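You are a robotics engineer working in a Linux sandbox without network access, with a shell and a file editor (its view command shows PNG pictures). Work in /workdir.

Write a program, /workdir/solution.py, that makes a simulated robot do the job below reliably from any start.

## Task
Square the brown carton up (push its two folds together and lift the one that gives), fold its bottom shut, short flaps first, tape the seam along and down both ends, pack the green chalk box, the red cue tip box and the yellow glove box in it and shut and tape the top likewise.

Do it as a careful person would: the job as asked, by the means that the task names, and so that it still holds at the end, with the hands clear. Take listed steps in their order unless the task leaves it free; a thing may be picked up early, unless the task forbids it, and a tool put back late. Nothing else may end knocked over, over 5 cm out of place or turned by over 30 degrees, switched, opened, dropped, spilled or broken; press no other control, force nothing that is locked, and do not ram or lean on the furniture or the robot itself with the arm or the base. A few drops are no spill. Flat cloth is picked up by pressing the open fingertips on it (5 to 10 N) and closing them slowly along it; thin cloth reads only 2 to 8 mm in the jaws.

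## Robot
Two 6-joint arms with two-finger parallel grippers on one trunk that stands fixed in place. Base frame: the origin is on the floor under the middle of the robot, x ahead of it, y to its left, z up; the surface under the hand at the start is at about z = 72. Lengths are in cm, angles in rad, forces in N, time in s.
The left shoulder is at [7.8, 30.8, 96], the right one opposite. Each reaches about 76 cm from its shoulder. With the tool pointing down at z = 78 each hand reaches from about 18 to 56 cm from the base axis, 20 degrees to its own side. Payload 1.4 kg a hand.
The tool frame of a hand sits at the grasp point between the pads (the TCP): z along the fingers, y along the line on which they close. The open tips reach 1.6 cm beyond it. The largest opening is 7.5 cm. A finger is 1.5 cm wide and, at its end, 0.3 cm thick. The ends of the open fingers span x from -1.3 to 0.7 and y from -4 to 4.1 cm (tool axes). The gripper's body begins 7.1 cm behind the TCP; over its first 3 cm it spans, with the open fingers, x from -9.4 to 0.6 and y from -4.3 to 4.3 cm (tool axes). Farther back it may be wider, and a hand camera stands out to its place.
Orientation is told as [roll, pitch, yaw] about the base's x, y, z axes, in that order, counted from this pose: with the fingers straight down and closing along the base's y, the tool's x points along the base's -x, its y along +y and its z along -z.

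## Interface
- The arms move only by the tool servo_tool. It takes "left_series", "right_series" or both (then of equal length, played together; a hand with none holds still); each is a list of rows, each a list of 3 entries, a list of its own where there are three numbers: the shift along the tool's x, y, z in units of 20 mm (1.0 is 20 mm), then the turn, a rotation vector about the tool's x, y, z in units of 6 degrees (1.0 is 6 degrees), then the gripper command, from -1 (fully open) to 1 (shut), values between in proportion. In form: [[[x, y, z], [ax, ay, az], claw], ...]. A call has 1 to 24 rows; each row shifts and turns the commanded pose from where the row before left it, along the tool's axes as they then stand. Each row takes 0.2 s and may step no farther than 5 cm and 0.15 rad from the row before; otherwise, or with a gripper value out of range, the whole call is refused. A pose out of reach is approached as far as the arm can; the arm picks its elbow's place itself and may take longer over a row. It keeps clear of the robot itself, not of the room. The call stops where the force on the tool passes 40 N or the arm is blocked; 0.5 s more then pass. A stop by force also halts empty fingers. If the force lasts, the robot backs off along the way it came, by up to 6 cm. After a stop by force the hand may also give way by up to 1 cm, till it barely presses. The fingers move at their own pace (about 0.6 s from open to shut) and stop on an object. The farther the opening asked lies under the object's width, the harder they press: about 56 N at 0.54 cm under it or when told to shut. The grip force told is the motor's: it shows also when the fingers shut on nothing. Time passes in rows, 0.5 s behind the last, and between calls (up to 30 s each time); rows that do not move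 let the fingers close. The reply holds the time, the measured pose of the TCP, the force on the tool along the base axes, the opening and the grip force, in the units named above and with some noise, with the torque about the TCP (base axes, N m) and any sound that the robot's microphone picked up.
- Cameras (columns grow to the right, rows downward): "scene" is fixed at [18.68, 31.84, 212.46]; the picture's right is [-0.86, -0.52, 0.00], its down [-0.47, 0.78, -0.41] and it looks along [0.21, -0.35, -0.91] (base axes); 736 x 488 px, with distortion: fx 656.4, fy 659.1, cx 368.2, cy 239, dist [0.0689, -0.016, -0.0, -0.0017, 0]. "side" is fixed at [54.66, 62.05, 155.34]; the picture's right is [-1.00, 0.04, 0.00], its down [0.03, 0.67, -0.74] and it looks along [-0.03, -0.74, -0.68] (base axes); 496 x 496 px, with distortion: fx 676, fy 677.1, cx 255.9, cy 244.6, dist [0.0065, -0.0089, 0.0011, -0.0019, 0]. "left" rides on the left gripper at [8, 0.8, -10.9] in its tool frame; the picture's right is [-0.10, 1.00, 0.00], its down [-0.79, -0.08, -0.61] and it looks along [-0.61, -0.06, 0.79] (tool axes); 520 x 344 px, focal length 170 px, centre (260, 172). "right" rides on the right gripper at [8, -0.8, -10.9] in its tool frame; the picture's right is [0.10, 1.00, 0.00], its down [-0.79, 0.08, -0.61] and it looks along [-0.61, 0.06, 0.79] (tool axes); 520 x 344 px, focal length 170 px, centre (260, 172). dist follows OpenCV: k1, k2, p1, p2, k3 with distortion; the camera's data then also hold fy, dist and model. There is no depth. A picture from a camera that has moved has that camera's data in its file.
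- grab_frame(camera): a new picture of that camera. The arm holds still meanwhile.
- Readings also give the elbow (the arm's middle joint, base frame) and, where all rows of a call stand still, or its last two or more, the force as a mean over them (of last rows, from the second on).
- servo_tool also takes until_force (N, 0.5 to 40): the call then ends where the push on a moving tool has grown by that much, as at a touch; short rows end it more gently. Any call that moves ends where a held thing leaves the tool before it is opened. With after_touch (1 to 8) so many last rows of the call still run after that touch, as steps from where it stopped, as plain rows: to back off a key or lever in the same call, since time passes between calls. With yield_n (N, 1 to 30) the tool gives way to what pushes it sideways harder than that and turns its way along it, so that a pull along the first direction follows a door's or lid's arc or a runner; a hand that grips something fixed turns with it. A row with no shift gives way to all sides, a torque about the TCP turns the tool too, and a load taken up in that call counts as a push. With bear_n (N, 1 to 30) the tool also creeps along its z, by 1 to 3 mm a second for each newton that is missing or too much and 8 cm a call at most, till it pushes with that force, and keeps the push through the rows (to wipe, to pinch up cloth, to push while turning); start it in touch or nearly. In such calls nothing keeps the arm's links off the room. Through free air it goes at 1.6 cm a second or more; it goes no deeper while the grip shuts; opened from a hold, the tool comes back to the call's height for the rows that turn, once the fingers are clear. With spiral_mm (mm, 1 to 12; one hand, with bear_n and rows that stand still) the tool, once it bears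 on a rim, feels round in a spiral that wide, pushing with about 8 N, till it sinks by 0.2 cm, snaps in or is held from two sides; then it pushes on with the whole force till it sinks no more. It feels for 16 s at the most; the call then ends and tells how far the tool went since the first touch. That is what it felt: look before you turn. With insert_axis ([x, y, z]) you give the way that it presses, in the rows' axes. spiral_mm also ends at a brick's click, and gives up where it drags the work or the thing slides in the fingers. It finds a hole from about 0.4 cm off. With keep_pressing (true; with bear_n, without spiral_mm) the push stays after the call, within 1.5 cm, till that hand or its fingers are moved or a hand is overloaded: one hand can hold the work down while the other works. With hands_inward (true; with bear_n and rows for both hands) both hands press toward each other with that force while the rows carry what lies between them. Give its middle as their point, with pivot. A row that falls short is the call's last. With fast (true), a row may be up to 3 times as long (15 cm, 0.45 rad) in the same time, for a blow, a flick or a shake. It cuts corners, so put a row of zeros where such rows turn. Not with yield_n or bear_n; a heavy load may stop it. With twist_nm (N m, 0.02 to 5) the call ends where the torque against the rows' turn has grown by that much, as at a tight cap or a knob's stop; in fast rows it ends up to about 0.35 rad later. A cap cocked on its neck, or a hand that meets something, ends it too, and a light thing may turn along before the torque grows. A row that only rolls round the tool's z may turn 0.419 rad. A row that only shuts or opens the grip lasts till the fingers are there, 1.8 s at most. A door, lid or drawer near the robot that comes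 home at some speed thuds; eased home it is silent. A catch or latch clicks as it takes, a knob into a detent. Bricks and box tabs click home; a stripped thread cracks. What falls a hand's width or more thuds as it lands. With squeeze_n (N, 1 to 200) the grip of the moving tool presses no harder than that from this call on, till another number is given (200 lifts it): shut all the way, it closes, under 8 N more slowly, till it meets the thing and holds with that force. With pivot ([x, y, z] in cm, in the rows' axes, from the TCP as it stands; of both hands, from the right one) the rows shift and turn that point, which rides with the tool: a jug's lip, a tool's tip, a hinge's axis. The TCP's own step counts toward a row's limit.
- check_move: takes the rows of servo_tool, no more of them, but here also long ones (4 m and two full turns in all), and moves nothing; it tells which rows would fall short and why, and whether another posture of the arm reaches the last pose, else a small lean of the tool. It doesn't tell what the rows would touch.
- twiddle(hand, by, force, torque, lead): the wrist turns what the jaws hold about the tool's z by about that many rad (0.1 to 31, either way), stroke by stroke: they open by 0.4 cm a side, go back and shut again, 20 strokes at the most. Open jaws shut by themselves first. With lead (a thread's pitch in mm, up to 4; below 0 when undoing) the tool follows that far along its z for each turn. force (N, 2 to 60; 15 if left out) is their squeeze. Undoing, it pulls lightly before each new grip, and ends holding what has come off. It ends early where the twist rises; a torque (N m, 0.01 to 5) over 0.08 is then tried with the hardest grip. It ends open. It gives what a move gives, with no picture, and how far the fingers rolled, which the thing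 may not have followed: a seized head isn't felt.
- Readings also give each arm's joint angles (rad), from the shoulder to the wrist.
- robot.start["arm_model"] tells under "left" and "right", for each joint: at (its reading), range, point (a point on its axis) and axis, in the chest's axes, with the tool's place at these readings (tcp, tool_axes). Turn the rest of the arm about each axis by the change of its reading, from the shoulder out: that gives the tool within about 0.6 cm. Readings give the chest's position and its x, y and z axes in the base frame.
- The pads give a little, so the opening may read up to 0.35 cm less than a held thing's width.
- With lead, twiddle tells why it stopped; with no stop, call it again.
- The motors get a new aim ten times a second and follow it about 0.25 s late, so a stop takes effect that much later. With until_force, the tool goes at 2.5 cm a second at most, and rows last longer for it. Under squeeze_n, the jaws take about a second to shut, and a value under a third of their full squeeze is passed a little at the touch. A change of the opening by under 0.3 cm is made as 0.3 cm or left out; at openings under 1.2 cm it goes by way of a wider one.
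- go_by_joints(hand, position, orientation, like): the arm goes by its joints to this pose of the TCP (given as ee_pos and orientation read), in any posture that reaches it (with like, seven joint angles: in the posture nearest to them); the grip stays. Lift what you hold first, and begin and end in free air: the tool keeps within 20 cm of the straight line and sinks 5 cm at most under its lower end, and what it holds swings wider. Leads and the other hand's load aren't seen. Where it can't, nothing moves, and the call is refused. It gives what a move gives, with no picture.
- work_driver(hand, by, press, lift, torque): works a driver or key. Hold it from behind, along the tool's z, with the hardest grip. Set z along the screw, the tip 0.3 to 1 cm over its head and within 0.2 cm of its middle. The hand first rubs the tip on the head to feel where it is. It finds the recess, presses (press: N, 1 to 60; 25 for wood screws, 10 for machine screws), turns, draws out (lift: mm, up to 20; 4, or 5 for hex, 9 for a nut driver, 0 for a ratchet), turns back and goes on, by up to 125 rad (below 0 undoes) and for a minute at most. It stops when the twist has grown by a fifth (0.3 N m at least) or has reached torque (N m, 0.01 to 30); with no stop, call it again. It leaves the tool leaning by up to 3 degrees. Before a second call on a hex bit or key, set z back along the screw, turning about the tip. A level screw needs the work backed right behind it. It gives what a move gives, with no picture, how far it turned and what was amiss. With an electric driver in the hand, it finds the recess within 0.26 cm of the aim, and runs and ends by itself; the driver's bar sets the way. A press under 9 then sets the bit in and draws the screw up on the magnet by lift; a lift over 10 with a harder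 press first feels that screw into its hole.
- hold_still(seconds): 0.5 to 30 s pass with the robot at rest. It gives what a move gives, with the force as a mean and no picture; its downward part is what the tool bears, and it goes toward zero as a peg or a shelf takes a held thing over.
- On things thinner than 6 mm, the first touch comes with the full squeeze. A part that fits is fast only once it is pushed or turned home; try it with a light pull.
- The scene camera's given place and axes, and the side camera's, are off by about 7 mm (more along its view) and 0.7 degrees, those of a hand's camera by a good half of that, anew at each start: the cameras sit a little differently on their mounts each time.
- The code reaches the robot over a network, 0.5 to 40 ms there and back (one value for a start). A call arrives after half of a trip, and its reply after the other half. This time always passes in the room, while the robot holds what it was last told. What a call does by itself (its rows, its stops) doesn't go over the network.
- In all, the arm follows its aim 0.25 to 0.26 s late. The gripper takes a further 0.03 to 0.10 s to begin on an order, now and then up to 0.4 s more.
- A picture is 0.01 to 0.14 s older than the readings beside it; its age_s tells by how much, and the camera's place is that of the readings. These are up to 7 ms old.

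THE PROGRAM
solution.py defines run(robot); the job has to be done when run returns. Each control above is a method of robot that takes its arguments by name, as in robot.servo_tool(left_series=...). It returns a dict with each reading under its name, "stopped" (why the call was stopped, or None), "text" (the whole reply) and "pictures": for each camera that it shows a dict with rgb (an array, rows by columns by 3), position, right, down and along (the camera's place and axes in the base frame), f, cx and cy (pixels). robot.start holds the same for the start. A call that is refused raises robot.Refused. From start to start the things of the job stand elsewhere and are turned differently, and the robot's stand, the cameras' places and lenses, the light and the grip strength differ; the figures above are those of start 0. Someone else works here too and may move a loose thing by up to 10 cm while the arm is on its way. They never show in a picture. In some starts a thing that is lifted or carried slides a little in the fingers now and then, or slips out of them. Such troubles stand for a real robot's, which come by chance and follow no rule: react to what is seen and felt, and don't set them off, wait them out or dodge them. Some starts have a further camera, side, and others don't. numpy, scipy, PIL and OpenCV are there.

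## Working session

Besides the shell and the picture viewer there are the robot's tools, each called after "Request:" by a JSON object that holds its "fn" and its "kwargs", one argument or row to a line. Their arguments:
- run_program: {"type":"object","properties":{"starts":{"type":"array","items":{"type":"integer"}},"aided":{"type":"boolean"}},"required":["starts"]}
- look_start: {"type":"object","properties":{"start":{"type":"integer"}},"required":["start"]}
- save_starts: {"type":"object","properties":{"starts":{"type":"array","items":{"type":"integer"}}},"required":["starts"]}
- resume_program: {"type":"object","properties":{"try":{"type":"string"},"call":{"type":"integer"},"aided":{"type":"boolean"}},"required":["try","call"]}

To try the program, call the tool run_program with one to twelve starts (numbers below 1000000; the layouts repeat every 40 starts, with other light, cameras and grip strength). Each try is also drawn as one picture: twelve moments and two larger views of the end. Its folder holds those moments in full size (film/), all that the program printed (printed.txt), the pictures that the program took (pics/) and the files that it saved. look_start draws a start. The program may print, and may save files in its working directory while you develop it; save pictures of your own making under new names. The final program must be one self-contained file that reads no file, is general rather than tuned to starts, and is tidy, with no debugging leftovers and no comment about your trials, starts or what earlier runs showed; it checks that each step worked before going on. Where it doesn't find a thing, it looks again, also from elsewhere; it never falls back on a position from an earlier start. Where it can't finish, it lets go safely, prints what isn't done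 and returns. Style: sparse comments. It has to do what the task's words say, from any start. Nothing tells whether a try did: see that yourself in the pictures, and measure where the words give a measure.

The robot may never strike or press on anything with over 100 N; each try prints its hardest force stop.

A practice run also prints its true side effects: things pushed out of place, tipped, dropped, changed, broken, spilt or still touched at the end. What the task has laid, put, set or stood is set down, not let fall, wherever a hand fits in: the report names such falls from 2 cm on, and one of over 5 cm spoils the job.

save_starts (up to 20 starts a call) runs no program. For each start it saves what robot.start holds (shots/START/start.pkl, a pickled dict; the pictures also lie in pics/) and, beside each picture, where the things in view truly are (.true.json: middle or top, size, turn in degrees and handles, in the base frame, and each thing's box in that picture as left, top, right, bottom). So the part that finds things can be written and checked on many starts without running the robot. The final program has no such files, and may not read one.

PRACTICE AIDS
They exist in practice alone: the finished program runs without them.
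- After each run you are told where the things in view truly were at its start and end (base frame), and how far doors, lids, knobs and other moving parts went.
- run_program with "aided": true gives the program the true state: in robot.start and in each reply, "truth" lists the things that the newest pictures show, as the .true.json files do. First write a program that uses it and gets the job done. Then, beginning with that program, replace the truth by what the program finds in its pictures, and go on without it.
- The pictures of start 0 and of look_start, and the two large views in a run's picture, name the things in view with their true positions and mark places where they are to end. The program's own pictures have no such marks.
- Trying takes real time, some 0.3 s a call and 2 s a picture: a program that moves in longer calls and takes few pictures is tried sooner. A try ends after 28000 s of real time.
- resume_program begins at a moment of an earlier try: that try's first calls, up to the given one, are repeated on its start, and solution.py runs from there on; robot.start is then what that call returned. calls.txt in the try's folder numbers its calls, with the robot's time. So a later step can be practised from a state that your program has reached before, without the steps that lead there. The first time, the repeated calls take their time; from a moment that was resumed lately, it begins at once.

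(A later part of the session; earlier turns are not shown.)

```bash
cd /workdir; cat src/h_job.py
```

```text
# ---------------------------------------------------------------- the job

def cheapest(poses, cost, check, tries=25, enough=.9):
    """The cheapest pose for which check gives room enough; each that fails makes those like it dearer."""
    scaled, dear, best = poses * np.resize([1, 1, .2], poses.shape[1]), cost.copy(), (-np.inf, None)
    for _ in range(tries):
        i = dear.argmin()
        if dear[i] > 1e5:
            break
        spare = check(poses[i])
        best = max(best, (5 * min(spare, enough) - cost[i] / 10, poses[i]), key=lambda entry: entry[0])
        if spare >= enough:
            break
        dear += min(2 + 3 * (enough - spare), 10) * np.exp(-((scaled - scaled[i]) ** 2).sum(1) / 18)
        dear[i] = np.inf
    if best[1] is None:
        raise Trouble('there is no room on the table')
    return best[1]


def least(plans, enough=0):
    """The least room in a row of plans; those after one that has too little are not made."""
    spare = 3
    for plan in plans:
        spare = min(spare, plan().room)
        if spare < enough:
            break
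    return spare


def unless(allowed):
    return np.where(allowed, 0, 1e6)


class Job:
    def __init__(self, robot):
        self.arms = Arms(robot)
        self.bench = Bench(self.arms)
        self.work = self.home = None

    # ------------------------------------------------------------ doing a step

    def get_ready(self, plan, thing):
        arms, bench, hands = self.arms, self.bench, list(plan.ready)
        hulls = {h: hull(chain(h, joints(h, way.p, way.R)[0]), arms.load[h].balls) for h, way in plan.ready.items()}
        hands.sort(key=lambda h: -apart(hulls[h], arms.hull(OTHER[h])))
        first, sweep = hands[0], np.vstack([plan.sweep, hulls[hands[0]]])
        if apart(sweep, arms.hull(OTHER[first])) < 3:
            bench.watch(OTHER[first], thing, sweep)
        for h in hands:
            arms.travel(h, plan.ready[h], bench.blocks())

    def perform(self, thing, planner):
        """Plan a step, go to its start, make sure that the thing still lies there, and act."""
        off = np.inf
        for _ in range(4):
            plan = planner()
            if plan.room < -1.2:
                raise Trouble('the arms have no room for it')
            self.get_ready(plan, thing)
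            if off > 2:
                off = self.bench.glance(thing)
                if off is None:
                    before = thing.but([])
                    self.bench.look(thing)
                    off = max(before.gap(thing.x), 1)
                if off > .6:
                    continue
            return plan.act(self.arms)
        raise Trouble(f'the {thing.name} does not stay in place')

    def step(self, thing, planner, doubt=1.5):
        """Do a step on a thing and look at what has come of it."""
        expected = self.perform(thing, planner)
        if expected is not None:
            thing.x = expected.x
        self.bench.look(thing, doubt)

    def let_go(self):
        """Ease off, open hands that carry nothing, and draw back."""
        arms = self.arms
        for h in HANDS:
            p, R = arms.pose(h)
            opening = None if arms.load[h].weight else min(arms.width(h) + 3, 7.5)
            for way in (Way(p, R, force=0 * Z), Way(opening=opening), Way(p - 3 * R[:, 2] + 3 * Z)):
                try:
                    arms.move(rows=3, step=1.2, **{h: way})
                except Trouble:
                    continue

    def until(self, done, act, thing, tries=3):
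        """Act till it is done; after trouble, let go and look again."""
        why = 'it does not get there'
        for _ in range(tries):
            if done():
                return
            try:
                act()
            except Trouble as trouble:
                why = str(trouble)
                print('Trouble:', why)
                self.let_go()
                self.bench.look(thing(), 3)
        if not done():
            raise Trouble(why)

    def carton_until(self, done, planner, tries=3, doubt=1.5):
        bench = self.bench
        self.until(lambda: done(bench.carton), lambda: self.step(
            bench.carton, lambda: planner(bench.carton, bench.blocks(bench.carton)), doubt), lambda: bench.carton, tries)

    def replace_carton(self, carton):
        self.bench.loose[self.bench.loose.index(self.bench.carton)] = self.bench.carton = carton

    # ------------------------------------------------------------ choosing places

    def grid(self, back, along, turns):
        """Poses given by their distances from the table's edges."""
        back, along, turns = combinations(back, along, turns)
        return np.c_[(self.bench.corner + np.c_[back, along] @ self.bench.inward)[:, :2], turns]

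    def loose_boxes(self):
        return [box for box in self.bench.boxes if not box.floor]

    def in_the_way(self, points):
        """For each loose box, how deep any of the points comes into the margin round it."""
        return np.array([np.maximum(1.2 - distance(points, box.blocks()).min(-1), 0) for box in self.loose_boxes()])

    def squaring_zone(self, x):
        """Points that the flat carton passes on its way to x, and where the left fingers need room there."""
        carton = self.bench.carton
        fingers = vec([-13.5, 0, 1], [-15, -2, 1], [-15, 2, 1], [-17, -1, 1], [-13.5, -4, 1], [-13.5, 4, 1], [1, -15, 1])
        return np.concatenate([carton.outline(carton.x[:3] + u * (x - carton.x[:3])) for u in (.5, 1)]
                              + [place(x * [1, 1, 0] + TABLE * Z, spin(2, x[..., 2] * DEG), fingers)], -2)

    def squaring_place(self):
        bench, carton, boxes = self.bench, self.bench.carton, self.loose_boxes()
        dx, dy, turned = combinations(np.arange(-12, 17, 2), np.arange(-12, 19, 2), np.arange(-32, 49, 8))
        poses = carton.x[:3] + np.c_[dx, dy, turned]
        at, e = poses * [1, 1, 0] + TABLE * Z, heading(poses[:, 2])
        feet = np.stack([at - 14 * e, at + 29 * e, at - 12 * np.cross(Z, e)], 1)
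        poses = poses[(feet[:, 1, 0] > 18.5) & (bench.inside(feet).min((1, 2)) > 1) & (abs(poses[:, 2] + 135) < 35)]
        zone, others = self.squaring_zone(poses), bench.blocks(carton, *boxes)[1:]
        spare = min(1.5, distance(carton.outline(), others).min() - .1)
        gap, deep = carton.gap(poses), self.in_the_way(zone)
        cost = (gap / 2 + 3 * (gap > 0) + (4 * (deep > 0) + deep).sum(0) + np.maximum(bench.inside(poses * [1, 1, 0])[:, 0] - 20, 0)
                + unless(distance(zone, others).min(1) > spare))

        def check(x):
            there = carton.but(x)
            blocks = bench.blocks(carton, *(b for b, d in zip(boxes, self.in_the_way(self.squaring_zone(x))) if d))
            return least([lambda: squaring(there, blocks), lambda: overfolding(there.but(35, 3), blocks)]
                         + [lambda: dragging(carton, x, bench.blocks(carton, *boxes))] * bool(carton.gap(x)))

        return cheapest(poses, cost, check, 60)

    def room_to_close(self, carton, blocks, enough=0):
        """The least room in folding and taping the carton where it stands."""
        plain = carton.but([0, 0, 0, 0, 0], 3)
        shorts, longs = plain.but([92, 92], 4), plain.but([92, 92, 50, 50], 4)
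        return least([lambda: taping(longs, blocks), lambda: folding_shorts(plain, blocks),
                      lambda: folding_long(shorts, 2, blocks), lambda: folding_long(shorts.but(50, 6), 3, blocks)]
                     + [lambda: turning_over(longs, blocks)] * (not carton.upright), enough)

    def working_place(self):
        """Where the carton can be shut and taped either way up; the arms do it best on a line across the table."""
        bench, carton = self.bench, Standing(np.zeros(8))
        poses = self.grid(np.arange(10, 21, 1.5), np.arange(14, 46, 1.5), np.arange(125, 161, 5))
        far, left = poses[:, :2] @ heading(-45)[:2], poses[:, :2] @ heading(45)[:2]
        deep = self.in_the_way(carton.outline(poses))
        cost = (abs(left - np.interp(far, [24, 29, 34, 40], [26, 21, 18, 16])) / 2 + (3 * (deep > 0) + deep).sum(0)
                + abs(poses[:, 2] - np.interp(far, [24, 34, 44], [152, 140, 135])) / 5
                + abs(bench.inside(poses * [1, 1, 0])[:, 0] - 13.5) / 2 + unless(bench.safe(carton.outline(poses)) > 1))

        def check(x):
            spare = self.room_to_close(Standing([*x, 0, 0, 0, 0, 0], True), bench.fixed)
            return spare if spare < 0 else min(spare, self.room_to_close(carton.but(x), bench.fixed))

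        return cheapest(poses, cost, check, 20, 1.2)

    def gun_place(self):
        """The nearest place from which the gun can be picked up and where it is out of the way."""
        bench, gun = self.bench, self.bench.gun
        dx, dy, turned = combinations(np.arange(-4, 23, 2), np.arange(-16, 13, 2), np.arange(-90, 11, 10))
        poses = gun.x + np.c_[dx, dy, turned]
        grasp = poses[:, 0] + (spin(2, poses[:, 2] * DEG) @ HOLD[0])[:, 0]
        poses = poses[(grasp > 18) & (grasp < 36)]
        blocks, working = bench.blocks(gun), Standing([*self.work, 0, 0, 0, 0, 0]).blocks()
        spare = min(1.5, distance(gun.outline(), blocks[1:]).min() - .1)
        swept = np.concatenate([gun.outline(gun.x + u * (poses - gun.x)) for u in (.33, .66, 1)], 1)
        cost = (gun.gap(poses) / 2 + unless(distance(swept, blocks[1:]).min(1) > spare) + unless(bench.safe(swept) > 0)
                + 2 * np.maximum(6 - distance(gun.outline(poses), working).min(1), 0))
        return cheapest(poses, cost, lambda x: taking(gun.but(x), blocks + working).room, 80, 1.3)

    def box_places(self, box, zone):
        """Places to which a box can slide without meeting anything and where it is clear of the zone's points."""
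        bench = self.bench
        poses = self.grid(np.arange(4, 38, 2), np.arange(4, 56, 2), [box.x[2]])
        poses = poses[(box.gap(poses) > 1.5) & (box.gap(poses) < 40)]
        blocks, ends = bench.blocks(box)[1:], box.outline(poses)
        swept = np.concatenate([box.outline(box.x + u * (poses - box.x)) for u in np.linspace(.1, 1, 10)], 1)
        spare = min(.8, distance(box.outline(), blocks).min() - .2)
        clear = distance((zone - (poses * [1, 1, 0] + TABLE * Z)[:, None]) @ box.axes, box.parts()).min(1)
        return poses[(distance(swept, blocks).min(1) > spare) & (bench.inside(ends).min((1, 2)) > 1) & (clear > 2)]

    # ------------------------------------------------------------ the steps

    def slide(self, box, goal):
        goal = box.x + (goal - box.x) * min(1, 18 / norm(goal[:2] - box.x[:2]))
        self.step(box, lambda: sliding(box, goal, self.bench.blocks(box)), 2)

    def clear(self, zone):
        """Slide the boxes away from the zone's points, but not out of reach."""
        def blocking():
            return [box for box, deep in zip(self.loose_boxes(), self.in_the_way(zone)) if deep > .4]

        def act():
            for box in blocking() + self.loose_boxes():
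                poses = self.box_places(box, zone)
                reach = np.min([norm(poses[:, :2] - BASE[h][:2], axis=1) for h in HANDS], 0)
                cost = box.gap(poses) / 2 + np.maximum(reach - 48, 0) / 3 + unless(reach < 68)
                if len(poses) and cost.min() < 1e5:
                    moving[:] = [box]
                    return self.slide(box, cheapest(poses, cost, lambda x: sliding(box, x, self.bench.blocks(box)).room, 8))
            raise Trouble('there is nowhere to put the boxes')

        moving = [self.bench.carton]
        self.until(lambda: not blocking(), act, lambda: moving[0], 7)

    def square(self):
        bench = self.bench

        def act():
            goal = self.squaring_place()
            self.clear(self.squaring_zone(goal))
            if bench.carton.gap(goal) > 1:
                self.step(bench.carton, lambda: dragging(bench.carton, goal, bench.blocks(bench.carton)))
                blocks = bench.blocks(bench.carton)
                if least([lambda: squaring(bench.carton, blocks), lambda: overfolding(bench.carton.but(35, 3), blocks)]) < .3:
                    return
            self.step(bench.carton, lambda: squaring(bench.carton, bench.blocks(bench.carton)))

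        self.until(lambda: bench.carton.x[3] > 15, act, lambda: bench.carton, 6)
        self.carton_until(lambda carton: carton.x[3] > 76, overfolding)

    def shift(self, goal, good):
        """Drag the standing carton toward the goal till it stands well."""
        bench = self.bench
        if not good(bench.carton):
            self.clear(np.vstack([bench.carton.outline(bench.carton.x[:3] + u * (goal - bench.carton.x[:3])) for u in (.5, 1)]))
        self.carton_until(good, lambda carton, blocks: shifting(carton, goal, blocks, bench.safe), 5)

    def workable(self, carton):
        bench = self.bench
        if abs(carton.x[3]) > 7 or bench.safe(carton.outline()) < 0:
            return False
        return carton.gap(self.work) < 1.5 or self.room_to_close(carton, bench.blocks(carton), .6) > .6

    def stand_up(self):
        bench = self.bench
        self.work = self.working_place()
        self.clear(Standing(np.zeros(8)).outline(self.work))

        def act():
            carton = bench.carton
            self.replace_carton(self.perform(carton, lambda: standing_up(carton, self.work, bench.blocks(carton), bench.safe)))
            bench.carton.x[2] = self.work[2] + wrap(bench.carton.x[2] - self.work[2], 180)
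            bench.look(bench.carton, 2)

        self.until(lambda: isinstance(bench.carton, Standing), act, lambda: bench.carton)
        self.shift(self.work, self.workable)

    def move_gun(self, goal, good):
        gun = self.bench.gun
        self.until(good, lambda: self.step(gun, lambda: nudging(gun, goal(), self.bench.blocks(gun)), 2), lambda: gun, 5)

    def fold(self):
        self.shift(self.work, self.workable)
        self.carton_until(lambda carton: carton.x[4:6].min() > 60, folding_shorts)
        for k in (2, 3):
            self.carton_until(lambda carton: carton.x[4 + k] > 36, lambda carton, blocks: folding_long(carton, k, blocks))

    def put_gun_down(self):
        arms, bench = self.arms, self.bench
        way = Way(bench.gun.at + bench.gun.axes @ HOLD[0], bench.gun.axes @ HOLD[1])
        arms.travel('right', way._replace(p=way.p + 9 * Z), bench.blocks())
        set_down(arms, 'right', way, 5)
        bench.loose.append(bench.gun)

    def tape(self):
        arms, bench, gun = self.arms, self.bench, self.bench.gun
        bench.look(gun)
        self.move_gun(self.gun_place, lambda: taking(gun, bench.blocks(gun)).room > .4)
        self.until(lambda: arms.load['right'].weight, lambda: self.perform(gun, lambda: taking(gun, bench.blocks(gun))), lambda: gun)
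        bench.loose.remove(gun)
        self.carton_until(lambda carton: carton.x[6:].min() > 78, taping, 2)
        self.put_gun_down()

    def turn_over(self):
        bench = self.bench

        def act():
            self.replace_carton(self.perform(bench.carton, lambda: turning_over(bench.carton, bench.blocks(bench.carton))))
            bench.look(bench.carton, 2)

        self.until(lambda: bench.carton.upright, act, lambda: bench.carton)

    def packing_places(self, box):
        """Where the carton and a box have to be for one hand to take the box and lower it in."""
        bench, carton = self.bench, self.bench.carton
        stands = np.vstack([carton.x[:3], self.grid((12, 15), np.arange(16, 60, 3), [carton.x[2]])])
        others = bench.blocks(carton, *self.loose_boxes())[1:]
        fine = (distance(carton.outline(stands), others).min(1) > 2) & ~self.in_the_way(carton.outline(stands)).any(0)
        stands = np.vstack([stands[0], stands[1:][fine[1:]]])
        bench.loose.remove(carton)
        spots = np.vstack([box.x, self.box_places(box, 1e3 * Z[None])])
        bench.loose.append(carton)
        i, j = combinations(range(len(stands)), range(len(spots)))
        paths = np.linspace(box.at + Z, spots * [1, 1, 0] + (TABLE + 1) * Z, 8, axis=1)
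        clear = np.array([distance(paths, carton.but(x).blocks()[:4]) for x in stands])
        reach = 52 if SLOTS[box.paint][0] else 46
        far = np.min([np.maximum(norm(stands[i, :2] - BASE[h][:2], axis=1) - reach + 2, 0)
                      + np.maximum(norm(spots[j, :2] - BASE[h][:2], axis=1) - reach, 0) * np.where(j, 2, .4) for h in HANDS], 0)
        cost = (6 * (i > 0) + carton.gap(stands)[i] / 4 + 4 * (j > 0) + box.gap(spots)[j] / 6 + far
                + (j > 0) * (unless(clear.min(2).ravel() > 4.5) + np.maximum(9 - clear[..., -1].ravel(), 0)))
        blocks = bench.blocks(carton, box)
        found = cheapest(np.c_[stands[i], spots[j]], cost, lambda x: packing(carton.but(x[:3]), box.but(x[3:]), blocks).room, 40, .6)
        return found[:3], found[3:]

    def lower_in(self, box, h, back, ways, slot, turned):
        arms, bench, width = self.arms, self.bench, self.arms.width(h)
        bench.loose.remove(box)
        try:
            arms.travel(h, ways[0], bench.blocks())
            arms.move(step=1.2, **{h: ways[1:-1]})
            arms.move(step=.7, **{h: ways[-1]})
        finally:
            bench.loose.append(box)
        arms.load[h] = EMPTY
        arms.grip(h, width + .9)
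        arms.move(step=1.5, **{h: ways[-2::-1]})
        box.x, box.floor = vec(*slot[:2], turned), SLOTS[box.paint][1]

    def pack(self, box):
        bench = self.bench

        def planner():
            return packing(bench.carton, box, bench.blocks(bench.carton, box))

        def act():
            if planner().room > .3:
                return self.lower_in(box, *self.perform(box, planner))
            stand, spot = self.packing_places(box)
            self.shift(stand, lambda carton: carton.gap(stand) < 2.5)
            if box.gap(spot) > 1:
                self.slide(box, spot)

        bench.look(box)
        self.until(lambda: box.floor, act, lambda: box, 8)
        bench.loose.remove(box)

    def put_gun_back(self):
        gun = self.bench.gun
        self.bench.look(gun)
        self.move_gun(lambda: self.home.x, lambda: norm(gun.at - self.home.at) < 2.5 and abs(gun.x[2] - self.home.x[2]) < 12)

    def begin(self):
        self.bench.survey()
        self.home = self.bench.gun.but([])

    def rest(self):
        for h in HANDS:
            self.arms.travel(h, TOUR[h][-1], self.bench.blocks())

    def steps(self):
        return [('finding the things', self.begin), ('squaring the carton up', self.square), ('standing it up', self.stand_up),
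                ('folding its bottom shut', self.fold), ('taping its bottom', self.tape), ('turning it over', self.turn_over),
                *((f'packing the {box.name}', lambda box=box: self.pack(box)) for box in self.bench.boxes),
                ('folding its top shut', self.fold), ('taping its top', self.tape),
                ('putting the tape gun back', self.put_gun_back), ('drawing the hands back', self.rest)]


def run(robot):
    job = Job(robot)
    steps = job.steps()
    for i, (name, step) in enumerate(steps):
        try:
            step()
        except Trouble as trouble:
            print(f'Stopped while {name}: {trouble}. Not done:', '; '.join(name for name, _ in steps[i:]))
            job.let_go()
            return
    print('The carton is packed and taped.')
```

```bash
cd /workdir; cat src/c_see.py src/d_fit.py
```

```text
# ---------------------------------------------------------------- pictures

SAG = vec(0, .5, .2, 0, 0, 0) * DEG


class View:
    """A picture and the place of its camera."""

    def __init__(self, camera, picture):
        self.camera, self.rgb, self.C = camera, picture['rgb'], vec(*picture['position'])
        self.A = frame(vec(*picture['along']), x=vec(*picture['right']))
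        self.f, self.centre = vec(picture['f'], picture.get('fy', picture['f'])), vec(picture['cx'], picture['cy']) - .5
        self.dist = vec(*picture.get('dist', [0] * 5))
        self.told = self.C, self.A

    def project(self, points):
        local = (points - self.C) @ self.A
        flat = local[..., :2] / np.maximum(local[..., 2:], .5)
        r = np.minimum((flat ** 2).sum(-1, keepdims=True), 1)
        flat = flat * (1 + r * (self.dist[0] + r * self.dist[1]) + 2 * flat @ self.dist[[3, 2], None]) + r * self.dist[[3, 2]]
        return np.clip(flat * self.f + self.centre, -8000, 8000)

    def rays(self, pixels):
        flat = cv2.undistortPoints(((pixels - self.centre) / self.f).reshape(-1, 1, 2), np.eye(3), self.dist)[:, 0]
        return unit(np.c_[flat, np.ones(len(flat))])

    def features(self):
        grey = cv2.resize(cv2.cvtColor(self.rgb, cv2.COLOR_RGB2GRAY), None, fx=2, fy=2, interpolation=cv2.INTER_CUBIC)
        mask = np.full(grey.shape, 255, np.uint8)
        if self.camera in HANDS:
            mask[280:, 220:820] = 0
        spots, looks = cv2.SIFT_create(2500, contrastThreshold=.012).detectAndCompute(grey, mask)
        small = [i for i, spot in enumerate(spots) if spot.size < 16]
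        pixels = np.array([spots[i].pt for i in small]) / 2 - .375
        return self.rays(pixels), np.sqrt(looks / looks.sum(1, keepdims=True))[small]


def matches(views):
    """Spots seen in two views: both views' numbers, and the rays to the spot in their cameras' axes."""
    features, found = [view.features() for view in views], []
    for i, (rays, looks) in enumerate(features):
        for j, (others, likes) in enumerate(features[:i]):
            alike = looks @ likes.T
            own, best = np.arange(len(rays)), alike.argmax(1)
            first, mutual = alike[own, best], alike.argmax(0)[best] == own
            alike[own, best] = 0
            good = np.nonzero(mutual & (1 - first < .6 * (1 - alike.max(1))))[0][:150]
            if len(good) >= 8:
                found.append((np.full(len(good), i), np.full(len(good), j), rays[good], others[best[good]]))
    return [np.concatenate(column) for column in zip(*found)]


def miss(base, a, b):
    """By how much (rad) two rays from cameras that lie `base` apart fail to meet."""
    na, nb = np.cross(base, a), np.cross(base, b)
    return (na * b).sum(1) / np.sqrt((na ** 2).sum(1) + (nb ** 2).sum(1) + 1e-9)


class Eyes:
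    """Takes pictures, and finds from them how the joints and cameras differ from what the robot reads."""

    def __init__(self, arms):
        self.arms, self.mount, self.fix = arms, {}, {camera: np.zeros(6) for camera in (*HANDS, 'scene')}
        self.home = {h: arms.angles(h) for h in HANDS}
        for h in HANDS:
            view, c = View(h, arms.robot.start['pictures'][h]), chain(h, self.home[h])
            self.mount[h] = (view.C - c.P) @ c.R, c.R.T @ view.A

    def locate(self, view, fix, offset=0, shift=0):
        C, A = view.told
        if view.camera in HANDS:
            h, (at, axes) = view.camera, self.mount[view.camera]
            c = chain(h, joints(h, C - A @ axes.T @ at + SHIFT[h], A @ axes.T)[0] + OFFSET[h] + offset)
            C, A = c.P + shift + c.R @ at, c.R @ axes
        return C + (A @ fix[..., :3, None])[..., 0], A @ Rotation.from_rotvec(fix[..., 3:]).as_matrix()

    def shoot(self, camera):
        view = View(camera, self.arms.robot.grab_frame(camera=camera)['pictures'][camera])
        view.C, view.A = self.locate(view, self.fix[camera])
        view.arms = {h: (self.arms.angles(h) - OFFSET[h], self.arms.width(h), self.arms.load[h].balls) for h in HANDS}
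        return view

    def calibrate(self, views):
        """Fit the joints' offsets and the cameras' mounts to the views; gives the points that they share."""
        I, J, first, second = matches(views)
        arm = np.r_[.3, .3, .4, [.4 * DEG] * 3, vec(.3, .25, .3, 2.5, 2.5, 2.5) * DEG, .45, .45, .15]
        spread = np.r_[arm, arm, .7, .7, 1, [.7 * DEG] * 3, np.tile(vec(.15, .1, .1, .2, .25, .25) * DEG, len(views))]

        def errors(x, camera):
            """The fingertips are read nearly right at the start, whatever the offsets."""
            x = (x * spread)[..., 15 * (*HANDS, 'scene').index(camera):]
            if camera == 'scene':
                return x[..., :6], 0, 0
            offset, home = x[..., 6:12] + SAG, self.home[camera]
            return x[..., :6], offset, x[..., 12:15] + chain(camera, home).P - chain(camera, home + offset).P

        def cameras(x):
            known, play = {camera: errors(x, camera) for camera in self.fix}, (x * spread)[..., 36:]
            found = [self.locate(view, fix, offset + play[..., 6 * i:6 * i + 6], shift)
                     for i, view in enumerate(views) for fix, offset, shift in [known[view.camera]]]
            return [np.stack(column) for column in zip(*found)]

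        x, sharp = np.zeros(len(spread)), np.array([view.f[0] for view in views])
        weight = np.sqrt(2 / (sharp[I] ** -2 + sharp[J] ** -2))
        for tolerance in np.r_[np.geomspace(12, .4, 14), [.4] * 4]:
            (C, A), (moved, turned) = cameras(x), cameras(x + 1e-4 * np.eye(len(x)))
            turns = rotvec((turned @ np.swapaxes(A, 1, 2)[:, None]).reshape(-1, 3, 3)).reshape(moved.shape)
            G = np.swapaxes(np.concatenate([moved - C[:, None], turns], -1), 1, 2).reshape(-1, len(x)) / 1e-4
            base, a, b = C[I] - C[J], (A[I] @ first[..., None])[..., 0], (A[J] @ second[..., None])[..., 0]
            error = miss(base, a, b)
            slopes = [np.transpose([miss(*vary(1e-5 * e)) - error for e in np.eye(3)]) / 1e-5 for vary in (
                lambda e: (base + e, a, b), lambda e: (base, a + np.cross(e, a), b), lambda e: (base, a, b + np.cross(e, b)))]
            trust = weight / (1 + (error * weight / tolerance) ** 2) / (2.5 * tolerance)
            columns = np.c_[6 * I[:, None] + np.arange(6), 6 * J[:, None] + np.arange(6)]
            D = coo_matrix(((np.hstack([slopes[0], slopes[1], -slopes[0], slopes[2]]) * trust[:, None]).ravel(),
                            (np.arange(len(I)).repeat(12), columns.ravel())), (len(I), len(G))).tocsr()
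            x -= np.linalg.solve(G.T @ (D.T @ D @ G) + np.eye(len(x)), G.T @ (D.T @ (error * trust)) + x)
        good = abs(error * weight) < .8
        if good.sum() < 500:
            raise Trouble('the pictures have too little in common')
        for camera in self.fix:
            self.fix[camera], offset, shift = errors(x, camera)
            if camera in HANDS:
                self.arms.correct(camera, offset, shift)
        for view, *found in zip(views, C, A):
            view.C, view.A = found
        across = np.cross(a, b)
        near, far = ((np.cross(ray, base) * across).sum(1) / (across ** 2).sum(1) for ray in (b, a))
        return (C[I] + near[:, None] * a)[good & (norm(across, axis=1) > .2) & (near > 5) & (far > 5)]


# ---------------------------------------------------------------- finding things

# Hue (degrees), its tolerance and half the usual saturation.
PAINTS = {'brown': (44.5, 10.5, .19), 'yellow': (22, 12, .2), 'red': (85, 11, .25), 'green': (-63, 22, .14),
          'tape': (40, 12, .5)}
GRID = np.stack(np.meshgrid(np.arange(-5., 95), np.arange(-75., 55), [TABLE], indexing='ij'), -1)[:, :, 0]


class Sight:
    """What the pixels of a view speak for: from -1 (against) to 1 (for), and 0 where something is in the way."""

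    def __init__(self, view, white):
        self.view, self.maps, hulls = view, {}, []
        for h, (angles, width, held) in view.arms.items():
            c = chain(h, angles + OFFSET[h])
            body = skin(c, width, held)
            hulls += ([body[norm(body[:, :3] - view.C, axis=1) > 6] + [0, 0, 0, .25], links(c)] if h == view.camera
                      else [body + [0, 0, 0, .6], hull(c)])
        hulls, blocks = np.vstack(hulls), [np.vstack([b[0], b[1:] + .4 * unit(b[1:])]) for b in TRUNK]
        rows, columns = view.rgb.shape[:2]
        pixels = np.stack(np.meshgrid(np.arange(1.5, columns, 4), np.arange(1.5, rows, 4)), -1)
        self.rays = (view.rays(pixels.reshape(-1, 2)) @ view.A.T).reshape(*pixels.shape[:2], 3)
        away = hulls[:, :3] - view.C
        far = norm(away, axis=1)
        wide = np.sqrt(np.maximum(1 - ((hulls[:, 3] + .015 * far) / far) ** 2, 0))
        self.hidden = (self.rays @ unit(away[wide > 0]).T > wide[wide > 0]).any(-1) | (self.depth(blocks) < np.inf)
        r, g, b = np.moveaxis(cv2.GaussianBlur(view.rgb.astype(np.float32), (0, 0), .6) / np.float32(unit(white) * 3 ** .5), -1, 0)
        self.level = (r + g + b) / 3
        self.hue, self.strength = np.arctan2(r - g, g - b) / DEG, np.hypot(r - g, g - b) / (self.level + 10)
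        middle = self.depth([block(vec(36, -5, TABLE), 18 * X, 28 * Y, .1 * Z)]) < np.inf
        plain = self.level[self.shown(self.hidden | ~middle) & (self.strength < .08)]
        self.level /= np.percentile(plain, 75) if len(plain) > 200 else white.mean()

    def depth(self, blocks):
        found = np.full(self.rays.shape[:2], np.inf)
        for b in blocks:
            dual = np.linalg.inv(b[1:])
            start, pace = (self.view.C - b[0]) @ dual, self.rays @ dual + 1e-9
            enter, leave = ((-np.sign(pace) - start) / pace).max(-1), ((np.sign(pace) - start) / pace).min(-1)
            found = np.where(np.maximum(enter, 0) < leave, np.minimum(found, enter), found)
        return found

    def shown(self, hidden):
        return cv2.resize(np.float32(hidden), self.level.shape[::-1]) < .3

    def shows(self, point, radius):
        """How well the surroundings of a point are seen."""
        spots = np.int32(self.view.project(point + radius * heading(np.arange(0, 360, 30))) // 4)
        within = ((spots >= 0) & (spots < self.hidden.shape[::-1])).all(1)
        free = ~self.hidden[spots[within, 1], spots[within, 0]]
        return free.sum() * self.view.f[0] / (norm(point - self.view.C) + 20) * (self.view.A[:, 2] @ (point - self.view.C) > 0)

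    def likeness(self, paint):
        if paint == 'table':
            return np.minimum(2 - self.strength / .07, (self.level - .52) / .1)
        if paint == 'black':
            return np.minimum(2 - self.strength / .15, (.45 - self.level) / .12)
        if paint == 'roll':
            return np.max([self.likeness('tape'), self.likeness('red'), np.minimum(self.likeness('brown'), 0)], 0)
        hue, tolerance, half = PAINTS[paint]
        value = np.minimum(2 * self.strength / half - 2, (tolerance - abs(self.hue - hue)) / 3)
        label = np.minimum(np.maximum(self.level - 1.1, .4 - self.level) / .1 - 1, 0)
        return np.where(self.strength < .2, np.maximum(value, label), value) if paint in BOXES else value

    def map(self, paint, blocks=(), far=1e3):
        """Blocks nearer than `far` hide what is sought; those behind it may look like it, and so count less."""
        if paint not in self.maps:
            self.maps[paint] = np.clip(self.likeness(paint), -1, 1).astype(np.float32)
        depth = self.depth(blocks)
        votes = self.maps[paint] * self.shown(self.hidden | (depth < far))
        return np.where(self.shown(depth < np.inf), votes, np.minimum(votes, .3 * votes))


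def heat(sights, paint, height, blocks=()):
    """The mean vote of the sights over the table's grid, at a height above it."""
    total, count = 0, .5
    for sight in sights:
        where = np.float32(sight.view.project(GRID + height * Z))
        vote = cv2.remap(sight.map(paint, blocks), where, None, cv2.INTER_LINEAR)
        total, count = total + vote, count + (vote != 0)
    return np.float32(total / count)


def peak(votes, size):
    return GRID[np.unravel_index(cv2.blur(votes, (size, size)).argmax(), votes.shape)]


Fit = namedtuple('Fit', 'x fill seen score')


def fit(sights, shape, guess, spread, blocks=(), rounds=22, count=50):
    """The numbers x for which shape(x), convex polygons by paint, best covers that paint in the sights.

    Also gives the balance of the votes inside the outline, and in how many views' worth it is seen."""
    rng, guess, spread = np.random.default_rng(0), vec(*guess), vec(*spread)
    first = shape(guess[None])
    middle, layers = np.mean([polygons[0].mean((0, 1)) for polygons in first.values()], 0), []
    for sight in sights:
        far = norm(middle - sight.view.C)
        if (middle - sight.view.C) @ sight.view.A[:, 2] > .4 * far:
            layers += [(sight.view, paint, sight.map(paint, blocks, far), far / sight.view.f[0]) for paint in first]

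    def cover(corners, votes):
        low = np.clip(corners.min((0, 1)) // 16, 0, votes.shape[::-1])
        part = votes[low[1]:max(corners[..., 1].max() // 16 + 2, 0), low[0]:max(corners[..., 0].max() // 16 + 2, 0)]
        mask = np.zeros(part.shape, np.uint8)
        for polygon in np.int32(corners - 16 * low) if part.size else ():
            cv2.fillConvexPoly(mask, polygon, 1, cv2.LINE_8, 4)
        return part[mask.view(bool)]

    mean, cov = guess, np.diag(spread ** 2)
    for k in range(rounds):
        tries = mean + rng.normal(size=(count * (3 if k < 2 else 1), len(mean))) @ np.linalg.cholesky(cov).T
        drawn, score = shape(tries), -.3 * (((tries - guess) / spread) ** 2).sum(1)
        for view, paint, votes, scale in layers:
            score += [cover(corners, votes).sum() * scale * .2 for corners in np.int32(16 * view.project(drawn[paint]))]
        best = tries[np.argsort(-score)[:count // 5]]
        step, mean = best - mean, best.mean(0)
        cov = .45 * cov + .55 * (.3 * step.T @ step / len(best) + .7 * np.cov(best.T)) + 1e-6 * np.diag(spread ** 2)
    drawn, total, shown, seen = shape(mean[None]), 0, 1e-6, 0
    for view, paint, votes, scale in layers:
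        corners = view.project(drawn[paint][0])
        inside = cover(np.int32(16 * corners), votes)
        total, shown = total + np.sign(inside).sum() * scale, shown + np.count_nonzero(inside) * scale
        seen += np.count_nonzero(inside) / max(cv2.contourArea(cv2.convexHull(np.float32(corners.reshape(-1, 2)))), 1)
    return Fit(mean, total / shown, seen / len(first), score.max())


def posed(x, points):
    """Points of a thing whose first three numbers are its x, y and turn."""
    R = spin(2, x[:, 2] * DEG)
    return np.c_[x[:, :2], np.full(len(x), TABLE)][:, None, None] + points @ np.swapaxes(R, 1, 2)[:, None]


def faces(middle, size):
    corners = SIGNS[:, 1:] * size / 2 + middle
    return corners[[[1, 3, 7, 5], [0, 1, 3, 2], [4, 5, 7, 6], [0, 1, 5, 4], [2, 3, 7, 6]]]


def disc(middle, radius):
    """A level disc as four-cornered pieces."""
    rim = middle + radius * heading(np.arange(18) * 20)
    return rim[[[i, i + 1, 16 - i, 17 - i] for i in range(8)]]


BOXES = {'green': vec(10.5, 5.4, 2.8), 'red': vec(9, 5, 3), 'yellow': vec(12, 5.6, 3.4)}


def table_corner(sights):
    """The table's near left corner, and the direction that leads away from its front edge."""
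    votes = np.max([heat(sights, paint, 0) for paint in ('table', 'brown', 'green', 'yellow')], 0)
    near = (norm(GRID[..., :2] - [42, 8], axis=-1) < 36) & (GRID[..., 0] > 16)
    cells, votes = GRID[near], votes[near]

    def loss(x):
        inside = (cells - [x[0], x[1], TABLE]) @ np.array([heading(x[2]), heading(x[2] - 90)]).T
        return -votes @ (1 + np.tanh(inside)).prod(1)

    x = min((minimize(loss, [45, y, -45], method='Powell') for y in (10, 25)), key=lambda found: found.fun).x
    return vec(x[0], x[1], TABLE), heading(x[2])


def leaflet(points):
    """The blocks of the tent-shaped leaflet, from the spots on its face."""
    points = points[(points[:, 2] > TABLE + 5) & (points[:, 2] < TABLE + 27) & (norm(points[:, :2], axis=1) < 110)]
    best = 0, None, None
    for angle in np.arange(-90, 0, .5):
        foot = points @ heading(angle) - .364 * (points[:, 2] - TABLE)
        counts, edges = np.histogram(foot, 400, (0, 100))
        counts = np.convolve(counts, np.ones(5), 'same')
        best = max(best, (counts.max(), angle, abs(foot - edges[counts.argmax()]) < .9), key=lambda b: b[0])
    if best[0] < 100:
        return []
    away, along, face = heading(best[1]), heading(best[1] + 90), points[best[2]]
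    middle = (np.median(face @ away - .364 * (face[:, 2] - TABLE)) * away + TABLE * Z
              + np.percentile(face @ along, [1.5, 98.5]).mean() * along)
    slope = 13.25 * Z + 4.82 * away
    back = 4 * unit(np.cross(slope, along)) * np.sign(np.cross(slope, along) @ away)
    return [block(middle + slope + back, 22 * along, slope, back), block(middle + 15 * away + 13.25 * Z, 22 * along, 5 * away, 13.25 * Z)]
```

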